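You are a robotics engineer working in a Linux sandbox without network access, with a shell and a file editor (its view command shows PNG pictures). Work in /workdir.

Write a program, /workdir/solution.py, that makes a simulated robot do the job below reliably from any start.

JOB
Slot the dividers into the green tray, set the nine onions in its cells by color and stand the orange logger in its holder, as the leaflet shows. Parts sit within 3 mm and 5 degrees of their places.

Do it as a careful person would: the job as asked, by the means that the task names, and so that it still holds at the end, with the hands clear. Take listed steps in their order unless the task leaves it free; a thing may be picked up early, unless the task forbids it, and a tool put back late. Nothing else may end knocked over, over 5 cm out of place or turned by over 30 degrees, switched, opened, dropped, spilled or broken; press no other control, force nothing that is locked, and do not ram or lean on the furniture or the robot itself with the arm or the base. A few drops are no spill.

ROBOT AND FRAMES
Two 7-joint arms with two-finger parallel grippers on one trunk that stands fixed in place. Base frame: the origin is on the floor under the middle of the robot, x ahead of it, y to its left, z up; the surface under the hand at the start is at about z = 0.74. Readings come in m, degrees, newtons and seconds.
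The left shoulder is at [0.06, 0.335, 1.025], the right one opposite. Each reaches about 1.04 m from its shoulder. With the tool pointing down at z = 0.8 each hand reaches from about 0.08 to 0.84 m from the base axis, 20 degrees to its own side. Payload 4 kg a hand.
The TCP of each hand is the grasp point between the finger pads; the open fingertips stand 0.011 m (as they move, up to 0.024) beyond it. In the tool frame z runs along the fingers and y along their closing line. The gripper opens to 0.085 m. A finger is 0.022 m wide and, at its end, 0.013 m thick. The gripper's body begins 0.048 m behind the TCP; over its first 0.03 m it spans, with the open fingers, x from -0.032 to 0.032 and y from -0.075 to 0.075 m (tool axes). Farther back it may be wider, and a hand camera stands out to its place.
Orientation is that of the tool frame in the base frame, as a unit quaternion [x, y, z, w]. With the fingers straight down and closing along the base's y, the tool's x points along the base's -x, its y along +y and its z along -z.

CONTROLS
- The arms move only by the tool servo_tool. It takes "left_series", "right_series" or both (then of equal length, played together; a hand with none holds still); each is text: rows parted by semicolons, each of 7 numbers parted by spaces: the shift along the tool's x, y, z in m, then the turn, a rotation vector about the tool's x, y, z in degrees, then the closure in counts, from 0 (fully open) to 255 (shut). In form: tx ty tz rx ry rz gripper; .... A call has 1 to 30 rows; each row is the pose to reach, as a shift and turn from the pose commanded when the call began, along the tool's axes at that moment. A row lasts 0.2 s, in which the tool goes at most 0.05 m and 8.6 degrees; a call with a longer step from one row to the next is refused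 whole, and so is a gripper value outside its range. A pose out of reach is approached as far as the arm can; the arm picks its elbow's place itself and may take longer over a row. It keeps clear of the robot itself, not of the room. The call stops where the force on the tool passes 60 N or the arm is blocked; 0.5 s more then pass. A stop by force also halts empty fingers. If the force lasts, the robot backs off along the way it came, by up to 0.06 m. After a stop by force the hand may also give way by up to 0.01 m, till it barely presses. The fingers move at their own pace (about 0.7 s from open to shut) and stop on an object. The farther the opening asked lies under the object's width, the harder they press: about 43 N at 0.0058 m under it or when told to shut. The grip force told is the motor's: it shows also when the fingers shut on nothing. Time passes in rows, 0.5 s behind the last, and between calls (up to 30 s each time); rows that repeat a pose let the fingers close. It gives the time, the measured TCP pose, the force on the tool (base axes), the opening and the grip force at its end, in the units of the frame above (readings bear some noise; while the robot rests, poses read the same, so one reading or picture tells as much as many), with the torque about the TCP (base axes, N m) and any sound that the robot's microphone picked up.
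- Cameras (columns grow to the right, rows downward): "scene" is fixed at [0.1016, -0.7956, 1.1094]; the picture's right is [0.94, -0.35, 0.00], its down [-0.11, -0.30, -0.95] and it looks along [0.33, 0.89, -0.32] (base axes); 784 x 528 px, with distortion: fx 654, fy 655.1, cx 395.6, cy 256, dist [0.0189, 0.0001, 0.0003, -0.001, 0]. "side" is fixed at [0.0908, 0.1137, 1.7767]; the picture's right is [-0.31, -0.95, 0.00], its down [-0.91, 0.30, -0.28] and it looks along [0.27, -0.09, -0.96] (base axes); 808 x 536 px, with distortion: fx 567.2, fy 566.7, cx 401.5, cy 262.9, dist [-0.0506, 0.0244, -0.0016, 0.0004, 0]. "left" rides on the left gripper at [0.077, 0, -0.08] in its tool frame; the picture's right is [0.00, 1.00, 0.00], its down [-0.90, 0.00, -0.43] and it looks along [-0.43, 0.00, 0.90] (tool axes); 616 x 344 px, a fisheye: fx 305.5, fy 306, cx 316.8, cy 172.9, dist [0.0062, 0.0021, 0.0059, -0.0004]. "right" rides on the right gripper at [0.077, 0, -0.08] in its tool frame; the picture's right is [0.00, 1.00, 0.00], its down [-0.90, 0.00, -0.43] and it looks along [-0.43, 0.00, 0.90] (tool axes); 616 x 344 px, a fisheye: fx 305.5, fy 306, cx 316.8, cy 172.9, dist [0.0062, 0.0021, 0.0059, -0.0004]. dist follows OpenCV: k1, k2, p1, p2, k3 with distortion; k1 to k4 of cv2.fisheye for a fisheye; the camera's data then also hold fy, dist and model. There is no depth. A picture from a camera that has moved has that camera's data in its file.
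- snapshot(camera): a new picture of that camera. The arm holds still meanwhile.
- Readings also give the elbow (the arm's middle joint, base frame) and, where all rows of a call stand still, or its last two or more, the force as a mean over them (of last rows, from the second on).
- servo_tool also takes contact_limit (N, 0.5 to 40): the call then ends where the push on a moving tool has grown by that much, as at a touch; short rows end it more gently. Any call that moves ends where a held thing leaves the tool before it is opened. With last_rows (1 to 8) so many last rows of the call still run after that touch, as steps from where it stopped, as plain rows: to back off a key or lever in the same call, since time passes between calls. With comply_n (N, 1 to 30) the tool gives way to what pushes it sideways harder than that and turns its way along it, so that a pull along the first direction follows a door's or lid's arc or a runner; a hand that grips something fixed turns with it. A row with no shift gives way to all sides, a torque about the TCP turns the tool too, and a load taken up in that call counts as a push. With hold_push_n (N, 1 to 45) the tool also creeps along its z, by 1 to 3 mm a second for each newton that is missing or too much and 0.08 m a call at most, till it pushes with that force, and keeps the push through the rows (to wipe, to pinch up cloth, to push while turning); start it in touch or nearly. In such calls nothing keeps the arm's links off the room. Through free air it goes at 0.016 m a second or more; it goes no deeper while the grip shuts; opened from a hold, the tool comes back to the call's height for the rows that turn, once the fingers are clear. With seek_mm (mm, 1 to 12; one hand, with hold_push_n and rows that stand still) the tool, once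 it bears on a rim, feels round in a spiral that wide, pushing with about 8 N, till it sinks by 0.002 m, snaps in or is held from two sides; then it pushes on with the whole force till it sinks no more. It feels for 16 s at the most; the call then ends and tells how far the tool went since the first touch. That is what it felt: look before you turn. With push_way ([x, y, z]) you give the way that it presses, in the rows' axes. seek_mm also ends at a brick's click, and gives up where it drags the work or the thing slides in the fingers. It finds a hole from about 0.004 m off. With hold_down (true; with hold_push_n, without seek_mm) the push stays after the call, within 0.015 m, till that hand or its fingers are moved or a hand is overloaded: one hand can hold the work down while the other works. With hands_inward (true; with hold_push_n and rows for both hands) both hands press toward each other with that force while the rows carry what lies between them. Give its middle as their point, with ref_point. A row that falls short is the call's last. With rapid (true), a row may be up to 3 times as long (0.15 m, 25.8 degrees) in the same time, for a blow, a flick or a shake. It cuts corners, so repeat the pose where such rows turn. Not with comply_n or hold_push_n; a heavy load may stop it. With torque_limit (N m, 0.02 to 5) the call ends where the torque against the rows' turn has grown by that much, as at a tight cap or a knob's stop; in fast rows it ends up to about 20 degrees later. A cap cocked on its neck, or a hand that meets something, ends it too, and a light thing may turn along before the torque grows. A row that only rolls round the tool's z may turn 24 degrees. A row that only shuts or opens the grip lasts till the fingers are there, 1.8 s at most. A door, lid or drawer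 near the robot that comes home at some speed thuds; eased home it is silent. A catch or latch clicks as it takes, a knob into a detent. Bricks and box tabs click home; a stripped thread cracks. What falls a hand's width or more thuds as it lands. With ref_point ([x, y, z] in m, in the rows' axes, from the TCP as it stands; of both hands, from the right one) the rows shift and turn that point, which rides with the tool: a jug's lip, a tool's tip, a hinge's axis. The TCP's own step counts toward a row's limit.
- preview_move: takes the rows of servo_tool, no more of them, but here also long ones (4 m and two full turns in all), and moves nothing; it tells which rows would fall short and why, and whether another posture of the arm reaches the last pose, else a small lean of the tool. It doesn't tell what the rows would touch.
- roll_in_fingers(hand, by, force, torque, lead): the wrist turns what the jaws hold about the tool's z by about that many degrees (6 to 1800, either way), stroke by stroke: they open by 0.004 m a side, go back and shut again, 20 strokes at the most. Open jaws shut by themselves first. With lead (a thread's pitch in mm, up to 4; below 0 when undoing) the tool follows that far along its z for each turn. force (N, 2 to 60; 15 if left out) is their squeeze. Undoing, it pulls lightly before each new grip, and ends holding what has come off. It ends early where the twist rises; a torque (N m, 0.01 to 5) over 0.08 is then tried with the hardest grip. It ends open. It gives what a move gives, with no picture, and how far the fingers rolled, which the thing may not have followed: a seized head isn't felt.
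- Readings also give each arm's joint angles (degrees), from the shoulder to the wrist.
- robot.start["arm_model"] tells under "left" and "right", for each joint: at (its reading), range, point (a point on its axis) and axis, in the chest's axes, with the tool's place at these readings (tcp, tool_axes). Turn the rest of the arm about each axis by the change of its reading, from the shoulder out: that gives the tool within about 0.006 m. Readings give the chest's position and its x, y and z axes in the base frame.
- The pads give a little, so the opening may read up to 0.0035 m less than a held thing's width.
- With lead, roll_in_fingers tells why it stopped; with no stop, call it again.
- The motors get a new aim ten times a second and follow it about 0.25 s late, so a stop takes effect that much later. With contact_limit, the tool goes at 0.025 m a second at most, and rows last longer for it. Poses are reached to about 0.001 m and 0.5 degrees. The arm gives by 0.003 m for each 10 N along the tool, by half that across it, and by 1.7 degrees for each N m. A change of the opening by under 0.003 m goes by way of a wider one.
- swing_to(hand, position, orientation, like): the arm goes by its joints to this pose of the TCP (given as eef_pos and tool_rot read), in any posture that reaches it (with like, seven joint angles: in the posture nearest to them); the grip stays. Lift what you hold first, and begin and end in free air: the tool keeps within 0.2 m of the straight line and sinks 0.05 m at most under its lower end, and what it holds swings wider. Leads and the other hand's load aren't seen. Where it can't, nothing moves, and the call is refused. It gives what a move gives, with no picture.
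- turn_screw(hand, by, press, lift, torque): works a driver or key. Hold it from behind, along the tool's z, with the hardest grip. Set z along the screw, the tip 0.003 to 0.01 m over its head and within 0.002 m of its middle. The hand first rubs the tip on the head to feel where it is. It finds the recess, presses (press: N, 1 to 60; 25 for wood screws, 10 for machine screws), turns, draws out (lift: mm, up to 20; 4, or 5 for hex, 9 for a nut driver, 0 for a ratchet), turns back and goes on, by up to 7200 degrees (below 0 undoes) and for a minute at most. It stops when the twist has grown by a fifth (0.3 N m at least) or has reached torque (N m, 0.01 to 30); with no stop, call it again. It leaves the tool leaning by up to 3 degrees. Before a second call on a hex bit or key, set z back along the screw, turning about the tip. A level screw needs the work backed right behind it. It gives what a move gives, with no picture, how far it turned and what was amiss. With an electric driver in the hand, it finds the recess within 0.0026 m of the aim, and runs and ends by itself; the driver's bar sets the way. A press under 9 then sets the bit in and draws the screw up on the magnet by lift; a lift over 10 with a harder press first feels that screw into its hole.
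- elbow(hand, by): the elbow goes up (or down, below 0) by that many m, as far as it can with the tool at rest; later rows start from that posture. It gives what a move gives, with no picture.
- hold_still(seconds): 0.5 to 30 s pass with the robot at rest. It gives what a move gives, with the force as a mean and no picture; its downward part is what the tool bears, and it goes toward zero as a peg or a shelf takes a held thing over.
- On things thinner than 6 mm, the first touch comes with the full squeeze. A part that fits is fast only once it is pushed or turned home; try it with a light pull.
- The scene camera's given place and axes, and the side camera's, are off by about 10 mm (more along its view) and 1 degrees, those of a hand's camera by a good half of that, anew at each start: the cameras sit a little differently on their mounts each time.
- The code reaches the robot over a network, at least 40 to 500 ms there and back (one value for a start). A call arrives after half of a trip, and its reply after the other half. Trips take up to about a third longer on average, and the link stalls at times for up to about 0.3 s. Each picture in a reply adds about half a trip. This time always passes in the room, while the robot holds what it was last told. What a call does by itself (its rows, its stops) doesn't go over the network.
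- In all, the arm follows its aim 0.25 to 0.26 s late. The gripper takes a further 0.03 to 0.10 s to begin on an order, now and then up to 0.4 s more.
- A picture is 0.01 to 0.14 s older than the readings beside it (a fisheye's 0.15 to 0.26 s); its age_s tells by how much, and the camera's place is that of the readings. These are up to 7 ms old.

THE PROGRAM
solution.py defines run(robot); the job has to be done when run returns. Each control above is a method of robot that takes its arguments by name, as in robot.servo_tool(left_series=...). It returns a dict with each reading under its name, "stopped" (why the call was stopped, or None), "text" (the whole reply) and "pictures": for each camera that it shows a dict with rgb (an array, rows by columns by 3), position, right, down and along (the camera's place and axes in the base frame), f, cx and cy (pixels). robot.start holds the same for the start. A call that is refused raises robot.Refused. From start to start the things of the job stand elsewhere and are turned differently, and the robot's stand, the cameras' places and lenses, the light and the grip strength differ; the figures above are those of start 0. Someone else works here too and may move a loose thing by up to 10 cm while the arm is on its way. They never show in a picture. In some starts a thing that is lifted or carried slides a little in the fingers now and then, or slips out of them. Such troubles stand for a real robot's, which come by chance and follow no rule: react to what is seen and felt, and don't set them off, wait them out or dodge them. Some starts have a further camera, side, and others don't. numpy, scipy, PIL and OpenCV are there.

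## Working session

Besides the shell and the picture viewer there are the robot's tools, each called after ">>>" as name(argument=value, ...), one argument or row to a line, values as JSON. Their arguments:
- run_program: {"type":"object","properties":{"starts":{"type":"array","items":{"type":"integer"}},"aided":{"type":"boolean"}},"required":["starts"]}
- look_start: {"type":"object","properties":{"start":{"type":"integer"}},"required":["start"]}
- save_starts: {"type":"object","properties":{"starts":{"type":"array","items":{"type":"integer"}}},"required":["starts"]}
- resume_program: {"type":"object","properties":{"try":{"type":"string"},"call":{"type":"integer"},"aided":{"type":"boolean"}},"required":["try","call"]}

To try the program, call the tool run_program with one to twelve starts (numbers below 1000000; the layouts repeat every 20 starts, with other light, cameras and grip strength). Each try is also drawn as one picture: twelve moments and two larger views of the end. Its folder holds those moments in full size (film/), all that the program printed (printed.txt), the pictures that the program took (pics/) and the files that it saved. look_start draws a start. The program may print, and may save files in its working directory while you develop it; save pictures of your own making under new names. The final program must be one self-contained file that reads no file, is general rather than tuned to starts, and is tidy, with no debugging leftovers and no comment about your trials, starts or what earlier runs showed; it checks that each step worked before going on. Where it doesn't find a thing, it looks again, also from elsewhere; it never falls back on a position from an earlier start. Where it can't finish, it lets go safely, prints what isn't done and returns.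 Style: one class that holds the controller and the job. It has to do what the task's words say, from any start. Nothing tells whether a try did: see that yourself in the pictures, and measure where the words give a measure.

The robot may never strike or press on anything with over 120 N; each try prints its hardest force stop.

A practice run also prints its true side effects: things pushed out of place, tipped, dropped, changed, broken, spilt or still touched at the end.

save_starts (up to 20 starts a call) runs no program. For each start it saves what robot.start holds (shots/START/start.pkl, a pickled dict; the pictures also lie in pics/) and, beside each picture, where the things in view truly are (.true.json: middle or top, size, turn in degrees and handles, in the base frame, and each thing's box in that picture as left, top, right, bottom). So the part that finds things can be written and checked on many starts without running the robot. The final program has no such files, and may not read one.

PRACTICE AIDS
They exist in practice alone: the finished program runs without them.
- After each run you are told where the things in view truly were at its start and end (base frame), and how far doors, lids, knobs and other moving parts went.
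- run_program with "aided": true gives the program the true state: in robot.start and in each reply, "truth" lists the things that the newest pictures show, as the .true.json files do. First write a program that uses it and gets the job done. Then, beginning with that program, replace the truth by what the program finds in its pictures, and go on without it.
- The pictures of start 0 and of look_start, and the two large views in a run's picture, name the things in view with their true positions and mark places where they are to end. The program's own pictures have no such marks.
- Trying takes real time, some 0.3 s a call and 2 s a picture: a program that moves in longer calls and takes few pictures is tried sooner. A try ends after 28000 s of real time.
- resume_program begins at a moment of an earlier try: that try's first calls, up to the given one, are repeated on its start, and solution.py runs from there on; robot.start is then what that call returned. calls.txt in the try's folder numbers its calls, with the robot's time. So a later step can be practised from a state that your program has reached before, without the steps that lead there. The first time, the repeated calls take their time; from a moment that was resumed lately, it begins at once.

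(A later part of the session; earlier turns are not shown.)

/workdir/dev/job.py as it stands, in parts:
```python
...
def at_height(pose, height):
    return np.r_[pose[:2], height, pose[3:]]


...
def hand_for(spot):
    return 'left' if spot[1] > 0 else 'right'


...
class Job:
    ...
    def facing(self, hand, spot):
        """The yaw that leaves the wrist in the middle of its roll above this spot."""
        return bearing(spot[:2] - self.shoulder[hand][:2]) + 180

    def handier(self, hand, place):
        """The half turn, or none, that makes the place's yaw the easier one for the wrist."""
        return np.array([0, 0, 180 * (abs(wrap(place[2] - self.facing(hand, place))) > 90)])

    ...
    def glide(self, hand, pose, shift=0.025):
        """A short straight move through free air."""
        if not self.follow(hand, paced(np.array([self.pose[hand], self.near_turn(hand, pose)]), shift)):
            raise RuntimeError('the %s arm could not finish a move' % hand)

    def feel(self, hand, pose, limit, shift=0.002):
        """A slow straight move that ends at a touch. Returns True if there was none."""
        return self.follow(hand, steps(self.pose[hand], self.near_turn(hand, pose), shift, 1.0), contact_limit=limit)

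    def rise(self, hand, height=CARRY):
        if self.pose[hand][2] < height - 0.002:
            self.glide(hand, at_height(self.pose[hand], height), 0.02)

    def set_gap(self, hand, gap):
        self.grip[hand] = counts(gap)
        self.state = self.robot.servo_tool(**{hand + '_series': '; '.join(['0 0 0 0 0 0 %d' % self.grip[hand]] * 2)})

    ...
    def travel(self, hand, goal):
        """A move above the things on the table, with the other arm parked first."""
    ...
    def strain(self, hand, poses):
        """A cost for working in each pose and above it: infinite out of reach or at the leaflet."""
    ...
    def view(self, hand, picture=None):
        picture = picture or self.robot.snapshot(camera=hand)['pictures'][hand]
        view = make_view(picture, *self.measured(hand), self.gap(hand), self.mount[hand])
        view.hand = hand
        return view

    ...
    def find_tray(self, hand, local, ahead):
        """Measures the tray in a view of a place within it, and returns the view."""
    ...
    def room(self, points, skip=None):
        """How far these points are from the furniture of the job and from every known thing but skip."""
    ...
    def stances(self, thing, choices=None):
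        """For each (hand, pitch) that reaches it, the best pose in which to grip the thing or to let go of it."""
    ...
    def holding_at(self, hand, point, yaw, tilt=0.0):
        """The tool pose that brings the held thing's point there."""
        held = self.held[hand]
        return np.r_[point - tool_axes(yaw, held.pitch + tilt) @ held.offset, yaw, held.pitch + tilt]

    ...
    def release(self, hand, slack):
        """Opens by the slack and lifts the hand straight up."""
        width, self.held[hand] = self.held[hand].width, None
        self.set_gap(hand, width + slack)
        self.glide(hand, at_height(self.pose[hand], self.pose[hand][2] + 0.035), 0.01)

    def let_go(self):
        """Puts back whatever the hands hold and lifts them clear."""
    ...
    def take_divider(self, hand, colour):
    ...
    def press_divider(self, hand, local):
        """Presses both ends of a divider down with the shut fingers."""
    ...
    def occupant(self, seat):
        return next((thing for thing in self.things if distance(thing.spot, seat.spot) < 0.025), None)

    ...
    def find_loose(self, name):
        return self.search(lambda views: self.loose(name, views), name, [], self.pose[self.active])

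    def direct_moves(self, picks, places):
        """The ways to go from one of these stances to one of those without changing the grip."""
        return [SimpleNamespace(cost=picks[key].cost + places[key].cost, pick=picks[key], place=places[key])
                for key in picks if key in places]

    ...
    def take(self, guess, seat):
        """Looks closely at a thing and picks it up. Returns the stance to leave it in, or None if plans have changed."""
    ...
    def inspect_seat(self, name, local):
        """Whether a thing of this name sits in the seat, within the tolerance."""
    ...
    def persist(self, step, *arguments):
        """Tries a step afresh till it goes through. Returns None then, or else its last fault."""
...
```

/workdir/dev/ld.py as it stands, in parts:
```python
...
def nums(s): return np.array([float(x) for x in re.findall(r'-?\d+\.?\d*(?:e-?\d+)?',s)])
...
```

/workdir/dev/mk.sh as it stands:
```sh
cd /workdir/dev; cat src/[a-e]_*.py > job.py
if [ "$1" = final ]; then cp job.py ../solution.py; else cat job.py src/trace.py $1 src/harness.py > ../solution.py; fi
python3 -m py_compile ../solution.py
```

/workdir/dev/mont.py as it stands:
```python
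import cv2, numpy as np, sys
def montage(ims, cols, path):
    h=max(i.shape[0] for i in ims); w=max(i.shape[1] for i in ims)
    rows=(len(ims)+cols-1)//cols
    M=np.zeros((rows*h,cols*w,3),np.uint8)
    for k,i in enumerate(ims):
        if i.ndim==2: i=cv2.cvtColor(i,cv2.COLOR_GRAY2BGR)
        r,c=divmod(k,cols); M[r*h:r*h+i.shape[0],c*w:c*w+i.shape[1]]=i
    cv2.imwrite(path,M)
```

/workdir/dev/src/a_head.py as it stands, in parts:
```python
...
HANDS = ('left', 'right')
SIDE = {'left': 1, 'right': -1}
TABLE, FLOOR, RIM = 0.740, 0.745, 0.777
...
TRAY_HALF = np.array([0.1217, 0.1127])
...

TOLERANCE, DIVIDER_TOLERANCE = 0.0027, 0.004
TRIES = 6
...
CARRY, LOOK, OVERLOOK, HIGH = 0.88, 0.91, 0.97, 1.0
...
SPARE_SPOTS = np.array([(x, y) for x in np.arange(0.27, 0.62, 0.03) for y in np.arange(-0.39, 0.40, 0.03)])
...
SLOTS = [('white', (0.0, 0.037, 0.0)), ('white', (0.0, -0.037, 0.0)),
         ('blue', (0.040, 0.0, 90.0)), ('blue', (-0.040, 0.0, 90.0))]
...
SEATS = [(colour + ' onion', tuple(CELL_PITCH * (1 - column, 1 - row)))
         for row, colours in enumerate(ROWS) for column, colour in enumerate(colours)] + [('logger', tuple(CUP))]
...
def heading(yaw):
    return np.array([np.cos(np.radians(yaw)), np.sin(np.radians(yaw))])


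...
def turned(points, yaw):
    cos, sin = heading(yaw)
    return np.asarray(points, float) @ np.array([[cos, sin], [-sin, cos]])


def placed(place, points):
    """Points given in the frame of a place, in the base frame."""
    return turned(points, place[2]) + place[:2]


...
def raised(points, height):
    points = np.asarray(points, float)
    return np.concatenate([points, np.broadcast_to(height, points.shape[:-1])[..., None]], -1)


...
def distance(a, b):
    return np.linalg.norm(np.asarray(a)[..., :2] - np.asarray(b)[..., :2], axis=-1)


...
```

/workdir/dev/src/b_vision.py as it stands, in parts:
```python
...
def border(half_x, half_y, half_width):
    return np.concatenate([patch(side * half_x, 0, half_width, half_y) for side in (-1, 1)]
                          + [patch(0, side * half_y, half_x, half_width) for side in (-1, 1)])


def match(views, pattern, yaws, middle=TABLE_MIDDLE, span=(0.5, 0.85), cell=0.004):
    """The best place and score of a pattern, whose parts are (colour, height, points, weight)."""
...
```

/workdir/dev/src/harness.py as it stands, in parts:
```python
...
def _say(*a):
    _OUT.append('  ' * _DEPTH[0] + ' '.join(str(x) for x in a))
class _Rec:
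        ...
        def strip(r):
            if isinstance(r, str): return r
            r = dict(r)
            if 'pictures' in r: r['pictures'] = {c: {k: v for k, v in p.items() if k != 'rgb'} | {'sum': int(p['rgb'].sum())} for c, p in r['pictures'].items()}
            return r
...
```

```bash
cd /workdir/runs/014_start15; ls; cat printed.txt | head; tail -3 calls.txt; grep -n "divider_miss" trace.txt ../014_start10/trace.txt | sed 's/.*= //' ; grep -n -B32 "off its place" trace.txt | cut -c1-230 | head -60
```

```text
calls.txt
film
film.png
log.pkl
pics
printed.txt
solution.py
trace.txt
calls 435 secs 1378 fails ["'the brown onion is off its place')"]
432 1032.5 s servo_tool
433 1033.0 s snapshot
434 1038.4 s servo_tool
divider_miss(view, [  0.4505   0.0861 171.1013], white) -> inf
divider_miss(view, [  0.4514   0.0864 171.1774], white) -> 0.0008
divider_miss(view, [  0.4624   0.1589 171.2548], white) -> inf
divider_miss(view, [  0.4642   0.1586 171.0408], white) -> 0.0008
divider_miss(view, [  0.4194   0.1285 260.9908], blue) -> inf
divider_miss(view, [  0.4188   0.1271 261.2464], blue) -> 0.0016
divider_miss(view, [  0.4976   0.115  260.8969], blue) -> inf
divider_miss(view, [  0.497    0.1141 260.6186], blue) -> 0.0028
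divider_miss(view, [  0.5855   0.1434 268.2601], white) -> inf
divider_miss(view, [  0.5858   0.1415 268.2015], white) -> 0.002
divider_miss(view, [  0.5123   0.1433 268.2069], white) -> inf
divider_miss(view, [  0.5123   0.1407 268.5406], white) -> 0.0012
divider_miss(view, [  0.5482   0.0995 358.4116], blue) -> inf
divider_miss(view, [  0.5493   0.0995 358.6178], blue) -> 0.0
divider_miss(view, [  0.5511   0.1793 358.5972], blue) -> inf
divider_miss(view, [  0.5528   0.1797 358.3151], blue) -> 0.0004
581-      = find_fallen_logger(view) -> None
582-      > grasp(right, [  0.523   -0.2762   0.7735 190.       0.    ], brown onion, [ 0.523  -0.2762  0.7595], 0.0476, 0.018)
583-        #269 r t646 [0.4958, -0.2812, 0.8813] F [-0.02, 0.13, 0.46] M [-0.02, 0.0, -0.01] gap 0.0665 J [  0  29  -8 102   5  49  -1] 
584-        #270 r t647 [0.5241, -0.2763, 0.8793] F [0.5, -1.0, 0.2] M [0.02, -0.03, -0.02] gap 0.0665 J [ 1 32 -8 96  5 52 -1] 
585-        #271 r t649 [0.5238, -0.2776, 0.8128] F [0.7, 0.0, -0.5] M [0.0, -0.02, -0.02] gap 0.0665 J [  2  38  -7 100   6  42  -2] 
586-        #272 r t652 [0.5243, -0.2761, 0.7725] F [-0.5, -0.5, -0.8] M [-0.01, -0.03, 0.01] gap 0.0665 J [  2  42  -6 102   8  36  -4] 
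587-        #273 r t654 [0.5242, -0.276, 0.7728] F [0.17, -0.11, 0.07] M [0.01, -0.01, 0.02] gap 0.0475 J [  2  42  -6 102   8  36  -4] 
588-        #274 r t656 [0.5236, -0.2764, 0.8031] F [-0.1, 1.4, 0.4] M [0.02, 0.0, -0.04] gap 0.0475 J [  2  39  -7 101   7  40  -3] 
589-        #275 r t659 [0.5239, -0.278, 0.8794] F [-1.1, -0.3, -1.4] M [0.01, -0.01, 0.01] gap 0.0475 J [ 1 32 -8 97  6 52 -2] 
590-    < take {cost=0.0 pick={cost=0.0 hand=right pose=[  0.523   -0.2762   0.7735 190.       0.    ] thing=<brown 0.5230 -0.2762 z0.740 r0.0238>} place={cost=0.0 hand=right pose=[  0.5373   0.1074   0.7785 219.9991   0.    ] thi
591-    > find_tray(right, [-0.08  0.   49.  ], 0.06)
592-      #276 r t663 [0.5231, 0.0949, 0.9088] F [-0.1, -0.2, -0.9] M [0.05, 0.0, -0.03] gap 0.0475 J [ 37  51 -14  53  11  77  -8] 
593-      #277 snap right
594-      = fit_tray([view], [  0.4583   0.12   170.9991]) -> [[  0.4582   0.1199 170.9702], None]
595-    > lower(right, [  0.5382   0.1082   0.7775 219.9702  -0.0942])
596-      #278 r t666 [0.5392, 0.1084, 0.8787] F [-0.3, 0.4, -0.1] M [0.02, 0.03, 0.03] gap 0.0475 J [ 37  56 -14  49  12  76  -8] 
597-      #279 r t668 [0.5388, 0.1083, 0.8378] F [-0.1, 1.0, -0.5] M [0.03, -0.02, 0.0] gap 0.0475 J [ 37  58 -13  52  12  71  -8] 
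598-      #280 r t674 [0.5387, 0.1096, 0.7778] F [-1.0, 0.5, 0.0] M [0.03, -0.02, -0.01] gap 0.0475 J [ 37  62 -14  55  14  64 -10] STOP row 26 (right hand): the force on the tool changed by as much as
599-    < lower True
600-    > release(right, 0.005)
601-      #281 r t676 [0.5387, 0.1093, 0.7774] F [-0.48, -0.89, -0.07] M [-0.04, 0.02, 0.04] gap 0.0528 J [ 37  62 -14  55  14  64 -10] 
602-      #282 r t678 [0.5368, 0.1074, 0.8129] F [0.3, 0.2, 0.2] M [0.01, -0.01, 0.0] gap 0.0528 J [ 37  59 -14  54  13  68  -9] 
603-  > inspect_seat(brown onion, [-0.08, 0.0])
604-    > find_tray(right, [-0.08  0.   49.  ], 0.03)
605-      #283 r t680 [0.5373, 0.1087, 0.8809] F [0.1, -0.4, -0.2] M [-0.02, 0.01, 0.0] gap 0.0528 J [ 37  56 -14  49  12  76  -8] 
606-      #284 r t682 [0.5004, 0.0742, 0.9101] F [0.0, -0.1, -0.4] M [0.0, -0.01, 0.0] gap 0.0528 J [ 35  46 -15  63  11  72 -10] 
607-      #285 snap right
608-      = fit_tray([view], [  0.4582   0.1199 170.9702]) -> [[  0.4583   0.12   170.9999], None]
609-    = find_onions(view, level) -> [<red 0.5267 0.0338 z0.745 r0.0234>, <brown 0.5380 0.1102 z0.745 r0.0242>, <red 0.4567 0.1204 z0.745 r0.0238>]
610-    = find_upright_logger(view, level) -> None
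611-    = find_fallen_logger(view) -> None
612-  < inspect_seat False
613:! fill_seat RuntimeError('the brown onion is off its place')
```

View /workdir/runs/014_start15/film.png

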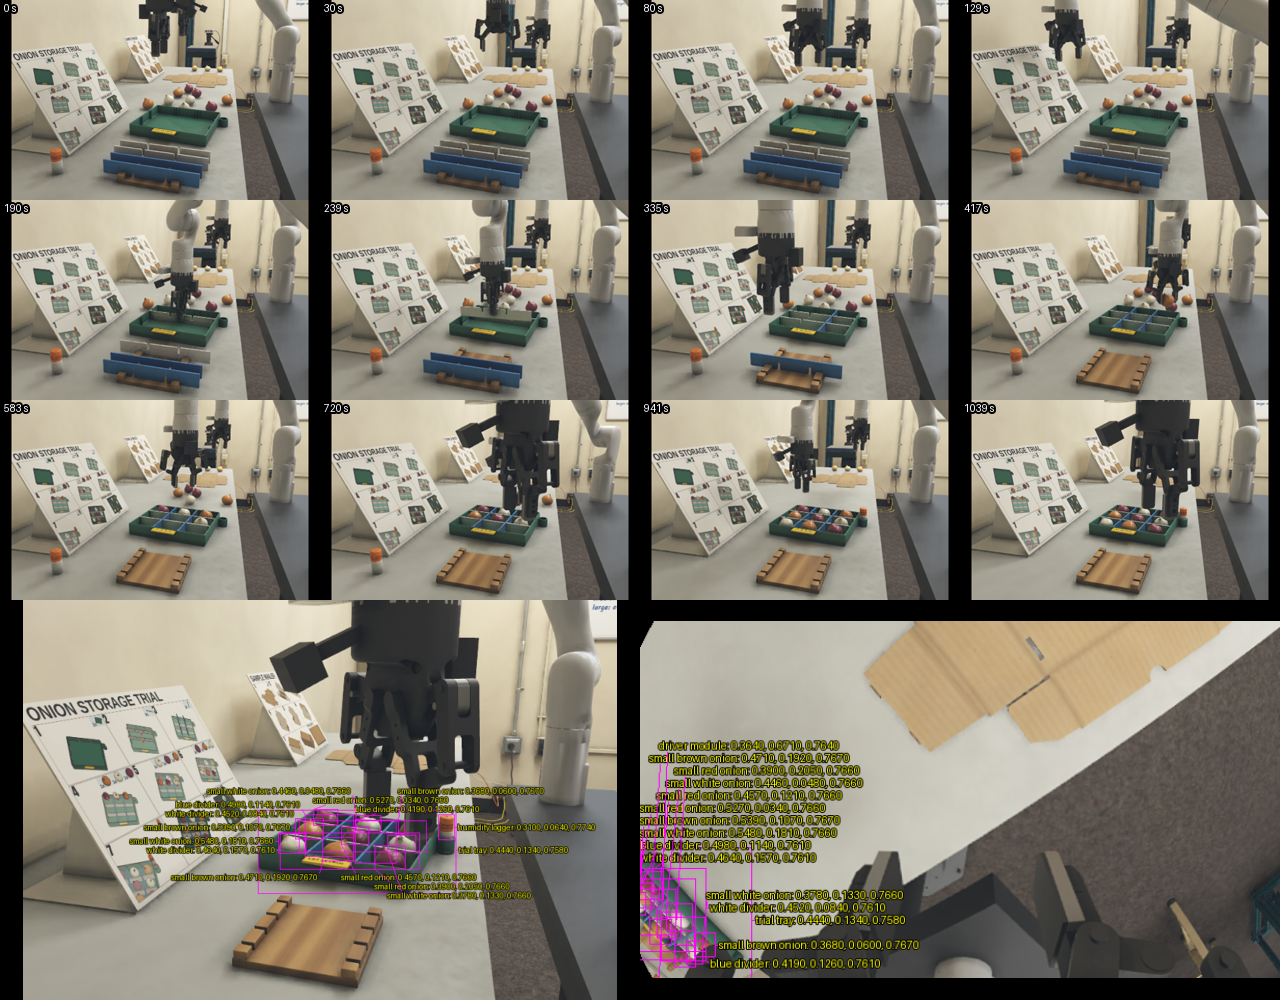

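```bash
cd /workdir/dev; cat > ev.py <<'E'
"""evaluate aided runs from log.pkl: final errors by the last truth seen of each thing"""
from ld import *
import sys
def body(t): return np.r_[np.array(t['centre'][:2])+turned([-0.016,0.0115],t['yaw']),t['yaw']]
def load(run): return pickle.load(open(f'/workdir/runs/{run}/log.pkl','rb'))
if __name__=='__main__':
    L=load(sys.argv[1]); T=[(i,r['truth']) for i,(n,k,r) in enumerate(L) if not isinstance(r,str) and 'truth' in r]
    print(len(T),len(L)); print(T[-2][0],T[-2][1][:2] if isinstance(T[-2][1],list) else T[-2][1])
E
python3 ev.py 014_start15 | cut -c1-900; grep -n -A75 "off its place" ../runs/014_start15/trace.txt | cut -c1-150 | grep -v "find_upright\|find_fallen" | sed -n 8,70p
```

```text
435 435
433 [{'name': 'trial tray', 'centre': [0.444, 0.134, 0.758], 'size': [0.275, 0.248, 0.037], 'yaw': 171.0, 'tilt': 0, 'foot_top_z': [0.74, 0.777]}, {'name': 'white divider', 'centre': [0.452, 0.084, 0.761], 'size': [0.235, 0.004, 0.032], 'yaw': -9.0, 'tilt': 0, 'foot_top_z': [0.745, 0.777]}]
620-    = find_onions(view, level) -> [<red 0.5267 0.0338 z0.745 r0.0235>, <brown 0.5380 0.1100 z0.745 r0.0242>, <red 0.4564 0.1201 z0.745 r0.0236>]
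623-  < inspect_seat True
624-> fill_seat(red onion, [0.08, -0.074])
625-  > inspect_seat(red onion, [0.08, -0.074])
626-    > find_tray(right, [ 0.08  -0.074 49.   ], 0.03)
627-      #288 r t689 [0.3536, 0.1736, 0.91] F [1.1, 0.7, -0.5] M [0.01, 0.02, 0.02] gap 0.0528 J [ 52  44 -15  67  11  70 -27] 
628-      #289 snap right
629-      = fit_tray([view], [  0.4583   0.12   170.9976]) -> [[  0.4574   0.1199 170.9288], None]
630-    = find_onions(view, level) -> [<brown 0.3670 0.0591 z0.745 r0.0238>, <brown 0.5355 0.1138 z0.745 r0.0263>, <red 0.4569 0.1201 z0.745 r0.0236>,
633-  < inspect_seat False
634-  > bring(red onion, [0.08, -0.074])
635-    > choose(red onion, [0.08, -0.074])
636-    < choose <red 0.4366 -0.2942 z0.740 r0.0233>
637-    > take(<red 0.4366 -0.2942 z0.740 r0.0233>, <red 0.3900 0.2055 z0.745 r0.0238>)
638-      #290 r t692 [0.3539, 0.1734, 0.9098] F [0.14, 0.28, 0.01] M [-0.01, -0.03, 0.01] gap 0.0849 J [ 52  44 -15  67  11  69 -27] 
639-      #291 r t696 [0.4085, -0.2991, 0.8788] F [0.3, 0.0, -0.9] M [-0.04, 0.02, -0.01] gap 0.0849 J [  1  20  -5 118   2  42   2] 
640-      #292 snap right
641-      = find_onions(view, level) -> [<red 0.4372 -0.2950 z0.740 r0.0232>, <white 0.4512 -0.1648 z0.740 r0.0227>]
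644-      > grasp(right, [  0.4372  -0.295    0.7735 190.       0.    ], red onion, [ 0.4372 -0.295   0.7595], 0.0465, 0.018)
645-        #293 r t698 [0.4082, -0.2979, 0.8793] F [0.08, 0.01, 0.1] M [0.01, 0.02, 0.0] gap 0.0648 J [  1  20  -5 118   2  42   2] 
646-        #294 r t700 [0.4351, -0.2961, 0.8794] F [0.0, -0.4, 0.7] M [0.0, 0.03, 0.02] gap 0.0648 J [  1  22  -5 114   3  44   2] 
647-        #295 r t702 [0.4375, -0.2953, 0.8129] F [-0.4, 0.0, -0.3] M [0.03, 0.03, 0.0] gap 0.0648 J [  2  30  -4 118   4  32   1] 
648-        #296 r t706 [0.4371, -0.2951, 0.7736] F [0.3, 0.1, 1.0] M [0.04, 0.02, -0.01] gap 0.0648 J [  3  36  -3 119   4  25   1] 
649-        #297 r t707 [0.4373, -0.2952, 0.774] F [0.08, -0.05, -0.08] M [-0.02, -0.02, -0.02] gap 0.0475 J [  3  36  -3 119   4  25   1] 
650-        #298 r t710 [0.4371, -0.296, 0.8033] F [-0.2, 0.4, -0.8] M [-0.02, 0.04, 0.03] gap 0.0475 J [  2  32  -4 118   4  30   1] 
651-        #299 r t712 [0.4367, -0.2949, 0.8802] F [0.1, -0.6, -0.7] M [0.05, 0.0, 0.0] gap 0.0475 J [  1  22  -5 113   3  44   2] 
652-    < take {cost=0.0012 pick={cost=0.0 hand=right pose=[  0.4372  -0.295    0.7735 190.       0.    ] thing=<red 0.4372 -0.2950 z0.740 r0.0232>} p
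653-    > find_tray(right, [ 0.08  -0.074 49.   ], 0.06)
654-      #300 r t717 [0.3762, 0.1954, 0.9104] F [-0.4, -0.2, 0.2] M [-0.01, -0.01, 0.01] gap 0.0475 J [ 53  49 -14  58  11  74 -26] 
655-      #301 snap right
656-      = fit_tray([view], [  0.4574   0.1199 170.9288]) -> [[  0.458    0.1194 171.0976], None]
657-    > lower(right, [  0.3903   0.2048   0.7786 220.0976   0.    ])
658-      #302 r t720 [0.3892, 0.2041, 0.8807] F [-0.4, -0.1, 0.0] M [0.02, -0.01, 0.05] gap 0.0475 J [ 53  52 -14  56  12  72 -25] 
659-      #303 r t722 [0.3903, 0.2038, 0.8403] F [0.0, 0.4, -0.4] M [-0.01, 0.0, -0.04] gap 0.0475 J [ 52  55 -13  59  12  67 -25] 
660-      #304 r t728 [0.3898, 0.2049, 0.7789] F [0.5, 0.0, 0.7] M [0.03, -0.02, -0.01] gap 0.0475 J [ 53  59 -13  62  13  60 -26] STOP row 26 (right 
661-    < lower True
662-    > release(right, 0.005)
663-      #305 r t729 [0.3901, 0.205, 0.7789] F [-0.01, 0.06, -0.11] M [0.0, -0.01, 0.02] gap 0.0514 J [ 53  59 -13  62  12  60 -25] 
664-      #306 r t732 [0.3908, 0.2052, 0.8138] F [-0.1, 0.4, -0.2] M [-0.03, 0.03, 0.0] gap 0.0514 J [ 52  56 -13  60  12  64 -25] 
665-  > inspect_seat(red onion, [0.08, -0.074])
666-    > find_tray(right, [ 0.08  -0.074 49.   ], 0.03)
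667-      #307 r t734 [0.3904, 0.2051, 0.8807] F [0.3, 0.4, 0.3] M [-0.03, 0.03, -0.01] gap 0.0514 J [ 53  52 -13  56  11  73 -24] 
668-      #308 r t736 [0.3551, 0.1738, 0.9106] F [0.7, 0.1, 0.2] M [0.01, 0.0, -0.01] gap 0.0514 J [ 52  44 -14  67  10  70 -26] 
669-      #309 snap right
670-      = fit_tray([view], [  0.458    0.1194 171.0976]) -> [[  0.4575   0.1196 170.8924], None]
671-    = find_onions(view, level) -> [<brown 0.3673 0.0588 z0.745 r0.0238>, <brown 0.5360 0.1135 z0.745 r0.0262>, <red 0.4573 0.1199 z0.745 r0.0237>,
674-  < inspect_seat True
675-> fill_seat(brown onion, [0.0, -0.074])
676-  > inspect_seat(brown onion, [0.0, -0.074])
677-    > find_tray(right, [ 0.    -0.074 49.   ], 0.03)
678-      #310 r t739 [0.4333, 0.1626, 0.9084] F [1.2, -0.5, 0.8] M [-0.01, -0.01, -0.05] gap 0.0514 J [ 47  50 -14  56  10  75 -19] 
679-      #311 snap right
680-      = fit_tray([view], [  0.4575   0.1196 170.8924]) -> [[  0.458    0.1203 171.1139], None]
681-    = find_onions(view, level) -> [<brown 0.5383 0.1090 z0.745 r0.0236>, <red 0.4572 0.1206 z0.745 r0.0238>, <red 0.3900 0.2045 z0.745 r0.0237>]
684-  < inspect_seat False
685-  > bring(brown onion, [0.0, -0.074])
686-    > choose(brown onion, [0.0, -0.074])
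687-    < choose <brown 0.2935 -0.2025 z0.740 r0.0232>
688-    > take(<brown 0.2935 -0.2025 z0.740 r0.0232>, <brown 0.4695 0.1935 z0.745 r0.0238>)
```

```bash
cd /workdir/dev; cat > ev2.py <<'E'
from ev import *
def inspections(run):
    L=load(run); lines=open(f'/workdir/runs/{run}/trace.txt').read().splitlines(); out=[]
    for i,l in enumerate(lines):
        m=re.match(r'\s*> inspect_seat\((\w+)( onion)?, (.*)\)',l)
        if not m: continue
        j=i
        while not lines[j].strip().startswith(('< inspect_seat','! inspect_seat')): j+=1
        blk=lines[i:j+1]; snaps=[int(re.match(r'\s*#(\d+)',b)[1]) for b in blk if 'snap' in b]
        ft=[b for b in blk if 'fit_tray' in b and 'None]' in b]
        if not ft: continue
        tray=nums(ft[-1].split('->')[1])[:3]; seat=placed(tray,nums(m[3]))
        th=[(n,np.array([float(x),float(y)]),float(r)) for b in blk if '= find_' in b for n,x,y,r in re.findall(r'<(\w+) (\S+) (\S+) z\S+ r([\d.]+)',b)]
        th=[t for t in th if distance(t[1],seat)<.025]
        T=L[snaps[-1]][2].get('truth',[]); t=[t for t in T if ('onion' in t['name'] or 'logger' in t['name']) and distance(t['centre'],seat)<.025]
        out.append(SimpleNamespace(name=m[1],snaps=snaps,tray=tray,seat=seat,meas=th[-1] if th else None,true=t[0] if t else None,res=lines[j].strip()))
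    return out
if __name__=='__main__':
  for run in sys.argv[1:]:
    for k in inspections(run):
        if k.true is None and k.meas is None: continue
        print(k.name.ljust(6),k.snaps,'meas',k.meas and np.round((k.meas[1]-k.seat)*1e3,1),k.meas and k.meas[2],'true',k.true and (np.round((k.true['centre'][:2]-k.seat)*1e3,1),k.true['yaw'],k.true['tilt']),k.res[15:])
E
python3 ev2.py 014_start15 014_start10 | sed 's/array//'
```

```text
brown  [174] meas [-0.2  0.2] 0.0243 true (([0.4, 0.4]), 9.0, 0) True
white  [196] meas [-0.2  1.7] 0.023 true (([-0.7,  1.9]), 7.0, 0) True
red    [218] meas [ 1.2 -0.1] 0.0238 true (([ 1.1, -0.8]), 3.0, 0) True
white  [240] meas [-0.9  0.4] 0.0227 true (([-1.2, -0.2]), 79.0, 0) True
red    [263] meas [-0.8  0.4] 0.0239 true (([-0.8,  1.3]), 40.0, 0) True
brown  [285] meas [0.7 2.7] 0.0242 true (([0.7, 2.5]), -74.0, 0) False
brown  [287] meas [0.7 2.5] 0.0242 true (([0.7, 2.5]), -74.0, 0) True
red    [309] meas [-0.7 -0.9] 0.0236 true (([-0.2, -0.3]), -12.0, 0) True
brown  [332] meas [ 1.2 -0.2] 0.0243 true (([ 1.7, -1.5]), -127.0, 0) True
white  [354] meas [-0.9  0.2] 0.023 true (([-1. ,  0.2]), -15.0, 0) True
logger [377] meas [0.5 0.3] 0.012 true (([ 0.4, -0.2]), 148.0, 0) True
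brown  [379] meas [-0.2  0.1] 0.0243 true (([0. , 0.4]), 9.0, 0) True
white  [381] meas [-0.4  1.7] 0.023 true (([-0.9,  1.3]), 7.0, 0) True
red    [383] meas [ 1.1 -0.2] 0.0237 true (([ 0.9, -0.5]), 3.0, 0) True
white  [385] meas [-0.9  0.4] 0.0227 true (([-1. , -0.1]), 79.0, 0) True
red    [387] meas [-0.9  0.4] 0.0238 true (([-1.2,  0.8]), 40.0, 0) True
brown  [389] meas [0.6 2.7] 0.0244 true (([0.4, 2.3]), -74.0, 0) False
brown  [425] meas [1.2 0.5] 0.0245 true (([ 1.6, -0.8]), -75.0, 0) True
red    [427] meas [-0.8 -1.3] 0.0236 true (([-1. , -0.8]), -12.0, 0) True
brown  [429] meas [ 1.2 -0.1] 0.0243 true (([ 0.9, -1.3]), -127.0, 0) True
white  [431] meas [-1.   0.1] 0.023 true (([-1.2,  0.2]), -15.0, 0) True
logger [433] meas [0.5 0.3] 0.012 true (([0.7, 0.3]), 148.0, 0) True
brown  [160] meas [-0.7  0.1] 0.024 true (([-1.4, -0.3]), 170.0, 0) True
white  [182] meas [-0.3 -0.4] 0.0225 true (([-0.4, -0.5]), 140.0, 0) True
red    [204] meas [-1.  -1.4] 0.0233 true (([-1.1, -1.7]), -128.0, 0) True
white  [227] meas [ 0.1 -0.7] 0.0228 true (([-0.3, -0.5]), 112.0, 0) True
red    [249] meas [ 1.  -0.8] 0.0234 true (([ 0.4, -0.4]), 156.0, 0) True
brown  [272] meas [-1.2  0.1] 0.0244 true (([-0.8,  0.3]), -8.0, 0) True
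red    [295] meas [0.6 0.4] 0.0237 true (([0.9, 1.2]), 73.0, 0) True
brown  [317] meas [-1.5 -0.7] 0.0241 true (([-0.7,  0.2]), -43.0, 0) True
white  [340] meas [-0.2 -0.7] 0.0229 true (([-0. , -1.3]), -93.0, 0) True
logger [370] meas [-0.3 -0.3] 0.012 true (([0.4, 0.2]), -12.0, 0) True
brown  [372] meas [-0.5  0. ] 0.0241 true (([-1.2, -0.6]), 170.0, 0) True
white  [374] meas [-0.3 -0.3] 0.0225 true (([-0.4, -0.5]), 140.0, 0) True
red    [376] meas [-0.9 -1.4] 0.0233 true (([-1.2, -1.9]), -128.0, 0) True
white  [378] meas [ 0.3 -0.7] 0.0226 true (([-0.2, -0.6]), 112.0, 0) True
red    [380] meas [ 1.  -0.6] 0.0232 true (([ 0.5, -0.9]), 156.0, 0) True
brown  [382] meas [-1.  0.] 0.0244 true (([-0.7,  0.2]), -8.0, 0) True
red    [384] meas [0.6 0.6] 0.0235 true (([1. , 1.5]), 73.0, 0) True
brown  [386] meas [-1.4 -0.7] 0.0244 true (([-0.6, -0.2]), -43.0, 0) True
white  [388] meas [-0.3 -0.8] 0.0229 true (([ 0.1, -1. ]), -93.0, 0) True
logger [390] meas [-0.5 -0.3] 0.012 true (([0.3, 0.1]), -12.0, 0) True
```

```bash
cd /workdir/dev; sed -i 's/^TOLERANCE, DIVIDER_TOLERANCE = 0.0027, 0.004/TOLERANCE, DIVIDER_TOLERANCE = 0.0022, 0.004/' src/a_head.py
cat > x4.py <<'E'

def EXPERIMENT(j):
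    rng = np.random.default_rng(int(abs(j.state['left_eef_pos'][0]) * 1e4))
    def P(*a):
        f = j.persist(*a)
        if f: print('FAULT', a[0].__name__, a[1:] if a[0].__name__ != 'find_things' else '', f)
    P(j.find_things, [j.view(h, j.state['pictures'][h]) for h in HANDS])
    _say('### put back')
    j.take_divider('left', 'white'); j.find_tray('left', np.array(SLOTS[0][1]) + j.handier('left', j.tray), 0.1); j.let_go()
    for slot in SLOTS: P(j.fill_slot, *slot)
    _say('### press'); j.press_divider('left', SLOTS[3][1])
    _say('### drops')
    for name, local in (('red onion', SEATS[0][1]), ('white onion', SEATS[1][1]), ('brown onion', SEATS[4][1])):
        seat = j.seat(name, local)
        for _ in range(4):
            things = [t for t in j.things if t.name == name and t.level == TABLE and j.direct_moves(j.stances(t), j.stances(seat))]
            move = things and j.take(things[0], seat)
            if move: break
        if not move or move.place.thing is not seat: j.let_go(); continue
        h = move.pick.hand; off = turned(rng.uniform(-1, 1, 2) * [0.013, 0.010], j.tray[2])
        pose = j.holding_at(h, seat.grip + np.r_[off, 0.033], move.place.pose[3])
        j.travel(h, at_height(pose, CARRY)); j.glide(h, pose); j.release(h, 0.018); j.rise(h)
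    _say('### push tray')
    edge = border(*(TRAY_HALF + 0.02), 0.001)[::6]; old = j.tray.copy()
    def clear(d):
        pts = raised(placed(old, edge) + 0.06 * heading(d), TABLE); j.tray = np.array([5, 5, 0.]); t = j.things; j.things = [x for x in t if x.level == TABLE]
        r = min(j.room(pts).min(), pts[:, 0].min() - 0.22); j.tray = old; j.things = t; return r
    d = max(range(0, 360, 15), key=clear); c = placed(old, SEATS[7][1]); h = hand_for(c)
    pose = np.r_[c, FLOOR + 0.012 + 0.024, j.facing(h, c), 0]
    j.set_gap(h, 0); j.travel(h, at_height(pose, CARRY)); j.feel(h, pose, 5, 0.004)
    j.glide(h, pose + np.r_[0.075 * heading(d), 0, 0, 0], 0.005); j.glide(h, pose + np.r_[0.065 * heading(d), 0, 0, 0], 0.005); j.rise(h); j.set_gap(h, 0.085)
    for seat in SEATS[:9]: P(j.fill_seat, *seat)
    for k in range(2):
        _say('### topple')
        if k:
            j.inspect_seat(*SEATS[9]); guess = j.occupant(j.seat(*SEATS[9]))
        else: guess = j.find_loose('logger')[0]
        move = None
        for _ in range(3):
            move = move or j.take(guess, j.seat(*SEATS[9]))
        h = move.pick.hand
        spots = SPARE_SPOTS[(j.room(raised(SPARE_SPOTS, TABLE)) > 0.09) & (SPARE_SPOTS[:, 1] * SIDE[h] > -0.1)]
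        while True:
            spot = spots[rng.integers(len(spots))]
            pose = j.holding_at(h, np.r_[spot, TABLE + 0.052], rng.uniform(0, 360), -35 - j.held[h].pitch)
            if np.isfinite(j.strain(h, pose[None])[0]): break
        j.travel(h, at_height(pose, CARRY)); j.glide(h, pose); j.release(h, 0.04); j.rise(h)
        P(j.fill_seat, *SEATS[9])
    for seat in SEATS: P(j.fill_seat, *seat)
    P(j.park)
E
sh mk.sh x4.py
```

```text
(no output)
```

>>> run_program(
  starts=[0,2,7,9],
  aided=true,
)

```text
start 0: the program ran to its end; ended at 1059 s after 504 calls; force stops 0; side effects: trial logger is still touched; picture: runs/015_start0/film.png
truly, at the start (base frame, m): trial tray middle [0.398, 0.107, 0.758], turned 88.0 degrees; white divider middle [0.374, 0.356, 0.766], turned -16.0 degrees; blue divider middle [0.393, 0.426, 0.766], turned -16.0 degrees; white divider middle [0.364, 0.322, 0.766], turned -16.0 degrees; blue divider middle [0.383, 0.391, 0.766], turned -16.0 degrees; humidity logger middle [0.528, 0.33, 0.769], turned 43.0 degrees; small white onion middle [0.386, -0.232, 0.761], turned -94.0 degrees; small brown onion middle [0.49, -0.328, 0.762], turned -83.0 degrees; small red onion middle [0.292, -0.09, 0.761], turned -109.0 degrees; small brown onion middle [0.496, -0.097, 0.762], turned -11.0 degrees; small red onion middle [0.267, -0.35, 0.761], turned -101.0 degrees; small white onion middle [0.502, -0.182, 0.761], turned 119.0 degrees; small red onion middle [0.392, -0.312, 0.761], turned -81.0 degrees; small white onion middle [0.386, -0.109, 0.761], turned 173.0 degrees; small brown onion middle [0.278, -0.202, 0.762], turned 48.0 degrees; leaflet middle [0.752, 0.022, 0.873], turned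 -93.0 degrees
truly, at the end (base frame, m): trial tray middle [0.451, 0.11, 0.758], turned 92.0 degrees; white divider middle [0.403, 0.093, 0.761], turned -88.0 degrees; blue divider middle [0.439, 0.134, 0.761], turned 2.0 degrees; white divider middle [0.477, 0.095, 0.761], turned -88.0 degrees; blue divider middle [0.441, 0.054, 0.761], turned 2.0 degrees; humidity logger middle [0.526, 0.329, 0.845], turned 43.0 degrees; small white onion middle [0.365, 0.091, 0.766], turned -73.0 degrees; small brown onion middle [0.513, 0.096, 0.767], turned -40.0 degrees; small red onion middle [0.442, 0.094, 0.766], turned -95.0 degrees; small brown onion middle [0.365, 0.173, 0.767], turned -10.0 degrees; small red onion middle [0.514, 0.176, 0.766], turned -70.0 degrees; small white onion middle [0.438, 0.174, 0.766], turned 141.0 degrees; small red onion middle [0.369, 0.012, 0.766], turned -38.0 degrees; small white onion middle [0.518, 0.015, 0.765], turned 92.0 degrees; small brown onion middle [0.441, 0.014, 0.767], turned 145.0 degrees; wooden comb stand middle [0.379, 0.376, 0.75], turned -106.0 degrees
truly, parts that move: brown mailer left inner wall turns from 90 (shut) to 0 (open) degrees: 0 at the start, 0 to 0 on the way, 0 at the end
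CRASH ValueError('high <= 0') ['                 ~~~~~~~~~~~~^^^^^^^^^^^^', '  File "numpy/random/_generator.pyx", line 677, in numpy.random._generator.Generator.integers']
calls 505 secs 1126 fails []

start 2: the program ran to its end; ended at 1269 s after 568 calls; force stops 0; side effects: trial logger is still touched; picture: runs/015_start2/film.png
truly, at the start (base frame, m): trial tray middle [0.49, 0.008, 0.758], turned 2.0 degrees; white divider middle [0.442, 0.329, 0.766], turned 36.0 degrees; blue divider middle [0.401, 0.388, 0.766], turned 36.0 degrees; white divider middle [0.463, 0.3, 0.766], turned 36.0 degrees; blue divider middle [0.422, 0.358, 0.766], turned 36.0 degrees; humidity logger middle [0.622, 0.28, 0.769], turned 180.0 degrees; small white onion middle [0.472, -0.252, 0.761], turned -107.0 degrees; small brown onion middle [0.539, -0.344, 0.762], turned -113.0 degrees; small red onion middle [0.292, -0.172, 0.761], turned 58.0 degrees; small brown onion middle [0.486, -0.169, 0.762], turned 16.0 degrees; small red onion middle [0.416, -0.427, 0.761], turned 159.0 degrees; small white onion middle [0.702, -0.23, 0.761], turned 124.0 degrees; small red onion middle [0.405, -0.332, 0.761], turned 64.0 degrees; small white onion middle [0.397, -0.205, 0.761], turned 3.0 degrees; small brown onion middle [0.328, -0.291, 0.762], turned -166.0 degrees; wooden comb stand middle [0.432, 0.344, 0.75], turned -54.0 degrees
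truly, at the end (base frame, m): trial tray middle [0.459, 0.016, 0.758], turned -5.0 degrees; white divider middle [0.441, -0.009, 0.761], turned -5.0 degrees; blue divider middle [0.484, 0.025, 0.761], turned -95.0 degrees; white divider middle [0.447, 0.065, 0.761], turned -5.0 degrees; blue divider middle [0.405, 0.031, 0.761], turned -95.0 degrees; humidity logger middle [0.382, 0.208, 0.849], turned -14.0 degrees; small white onion middle [0.451, 0.101, 0.766], turned -73.0 degrees; small brown onion middle [0.437, -0.046, 0.767], turned -69.0 degrees; small red onion middle [0.445, 0.028, 0.766], turned -15.0 degrees; small brown onion middle [0.531, 0.095, 0.767], turned 40.0 degrees; small red onion middle [0.371, 0.108, 0.766], turned -147.0 degrees; small white onion middle [0.358, -0.039, 0.766], turned 158.0 degrees; small red onion middle [0.519, -0.052, 0.766], turned 112.0 degrees; small white onion middle [0.524, 0.023, 0.766], turned -73.0 degrees; small brown onion middle [0.364, 0.034, 0.767], turned 127.0 degrees; wooden comb stand middle [0.432, 0.344, 0.75], turned -54.0 degrees
truly, parts that move: brown mailer left inner wall turns from 90 (shut) to 0 (open) degrees: 0 at the start, 0 to 0 on the way, 0 at the end
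CRASH RuntimeError('the left arm could not get to its place') ['    ~~~~~~~~^^^^^^^^^^^^^^^^^^^^^^^^^^^', '  File "solution.py", line 780, in travel']
calls 569 secs 1305 fails []

start 7: the program ran to its end; ended at 2882 s after 1289 calls; force stops 0; side effects: trial red0 on the floor; trial white2 on the floor; trial brown2 on the floor; picture: runs/015_start7/film.png
truly, at the start (base frame, m): trial tray middle [0.538, 0.11, 0.758], turned -87.0 degrees; white divider middle [0.495, 0.366, 0.766], turned 5.0 degrees; blue divider middle [0.489, 0.438, 0.766], turned 5.0 degrees; white divider middle [0.499, 0.33, 0.766], turned 5.0 degrees; blue divider middle [0.492, 0.402, 0.766], turned 5.0 degrees; humidity logger middle [0.777, 0.331, 0.769], turned -133.0 degrees; small white onion middle [0.436, -0.218, 0.761], turned -118.0 degrees; small brown onion middle [0.574, -0.302, 0.762], turned -96.0 degrees; small red onion middle [0.38, -0.103, 0.761], turned -151.0 degrees; small brown onion middle [0.545, -0.09, 0.762], turned -8.0 degrees; small red onion middle [0.454, -0.402, 0.761], turned 169.0 degrees; small white onion middle [0.666, -0.153, 0.761], turned 176.0 degrees; small red onion middle [0.386, -0.313, 0.761], turned -26.0 degrees; small white onion middle [0.469, -0.108, 0.761], turned 65.0 degrees; small brown onion middle [0.356, -0.198, 0.762], turned 90.0 degrees; wooden comb stand middle [0.494, 0.384, 0.75], turned -85.0 degrees
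truly, at the end (base frame, m): trial tray middle [0.491, 0.105, 0.758], turned -86.0 degrees; white divider middle [0.538, 0.124, 0.761], turned -86.0 degrees; blue divider middle [0.504, 0.082, 0.761], turned 4.0 degrees; white divider middle [0.464, 0.119, 0.761], turned -86.0 degrees; blue divider middle [0.499, 0.162, 0.761], turned 4.0 degrees; humidity logger middle [0.777, 0.332, 0.769], turned -134.0 degrees; small white onion middle [0.574, 0.127, 0.766], turned -96.0 degrees; small brown onion middle [0.499, 0.201, 0.767], turned -52.0 degrees; small red onion middle [0.099, -0.338, 0.02], turned 75.0 degrees; small brown onion middle [0.581, 0.047, 0.767], turned -5.0 degrees; small red onion middle [0.5, 0.121, 0.766], turned -133.0 degrees; small white onion middle [0.507, 0.041, 0.766], turned 70.0 degrees; small red onion middle [0.57, 0.206, 0.766], turned 17.0 degrees; small white onion middle [0.311, 0.37, 0.02], turned -55.0 degrees; small brown onion middle [0.267, 0.053, 0.022], turned 128.0 degrees; brown mailer left inner wall middle [0.463, -0.606, 0.741], turned to 0.0 degrees (shut 90.0, open 0.0)
truly, parts that move: brown mailer left inner wall turns from 90 (shut) to 0 (open) degrees: 0 at the start, 0 to 0 on the way, 0 at the end
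FAULT fill_seat ('red onion', (np.float64(0.08), np.float64(-0.074))) the red onion was not found
FAULT fill_seat ('brown onion', (np.float64(0.0), np.float64(-0.074))) the brown onion was not found
FAULT fill_seat ('white onion', (np.float64(-0.08), np.float64(-0.074))) the white onion was not found
CRASH RuntimeError('the logger slipped out of the fingers') ['    ~~~~~~~~~~~~~~~^^^^^^', '  File "solution.py", line 703, in check_hold']
calls 1290 secs 3221 fails ["'the brown onion is off its place')", "'the brown onion was not found')", "'the fingers met something above the brown onion", "'the logger slipped out of the fingers')", "'the red onion was not found')", "'the white onion was not found')"]

start 9: the program ran to its end; ended at 1285 s after 571 calls; force stops 0; side effects: trial logger is still touched; picture: runs/015_start9/film.png
truly, at the start (base frame, m): trial tray middle [0.404, 0.114, 0.758], turned -171.0 degrees; white divider middle [0.422, 0.345, 0.766], turned 17.0 degrees; blue divider middle [0.401, 0.414, 0.766], turned 17.0 degrees; white divider middle [0.432, 0.31, 0.766], turned 17.0 degrees; blue divider middle [0.411, 0.379, 0.766], turned 17.0 degrees; humidity logger middle [0.589, 0.304, 0.769], turned 146.0 degrees; small white onion middle [0.391, -0.229, 0.761], turned -97.0 degrees; small brown onion middle [0.472, -0.234, 0.762], turned -108.0 degrees; small red onion middle [0.266, -0.108, 0.761], turned 147.0 degrees; small brown onion middle [0.474, -0.146, 0.762], turned 27.0 degrees; small red onion middle [0.326, -0.381, 0.761], turned -120.0 degrees; small white onion middle [0.639, -0.229, 0.761], turned 73.0 degrees; small red onion middle [0.406, -0.397, 0.761], turned 63.0 degrees; small white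 onion middle [0.361, -0.129, 0.761], turned 155.0 degrees; small brown onion middle [0.305, -0.214, 0.762], turned 66.0 degrees; leaflet middle [0.764, 0.116, 0.873], turned -91.0 degrees
truly, at the end (base frame, m): trial tray middle [0.438, 0.095, 0.758], turned -179.0 degrees; white divider middle [0.455, 0.048, 0.761], turned 1.0 degrees; blue divider middle [0.414, 0.084, 0.761], turned -89.0 degrees; white divider middle [0.454, 0.121, 0.761], turned 1.0 degrees; blue divider middle [0.494, 0.085, 0.761], turned -89.0 degrees; humidity logger middle [0.588, 0.303, 0.845], turned 146.0 degrees; small white onion middle [0.373, 0.084, 0.766], turned -71.0 degrees; small brown onion middle [0.535, 0.086, 0.767], turned -108.0 degrees; small red onion middle [0.536, 0.011, 0.767], turned -107.0 degrees; small brown onion middle [0.374, 0.011, 0.767], turned 29.0 degrees; small red onion middle [0.455, 0.084, 0.766], turned -61.0 degrees; small white onion middle [0.532, 0.159, 0.766], turned -47.0 degrees; small red onion middle [0.373, 0.158, 0.766], turned 123.0 degrees; small white onion middle [0.455, 0.011, 0.766], turned 166.0 degrees; small brown onion middle [0.452, 0.159, 0.767], turned 86.0 degrees; brown mailer left inner wall middle [0.363, -0.606, 0.741], turned to 0.0 degrees (shut 90.0, open 0.0)
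truly, parts that move: brown mailer left inner wall turns from 90 (shut) to 0 (open) degrees: 0 at the start, 0 to 0 on the way, 0 at the end
CRASH ValueError('high <= 0') ['                 ~~~~~~~~~~~~^^^^^^^^^^^^', '  File "numpy/random/_generator.pyx", line 677, in numpy.random._generator.Generator.integers']
calls 572 secs 1318 fails ["'the white onion is off its place')"]
```

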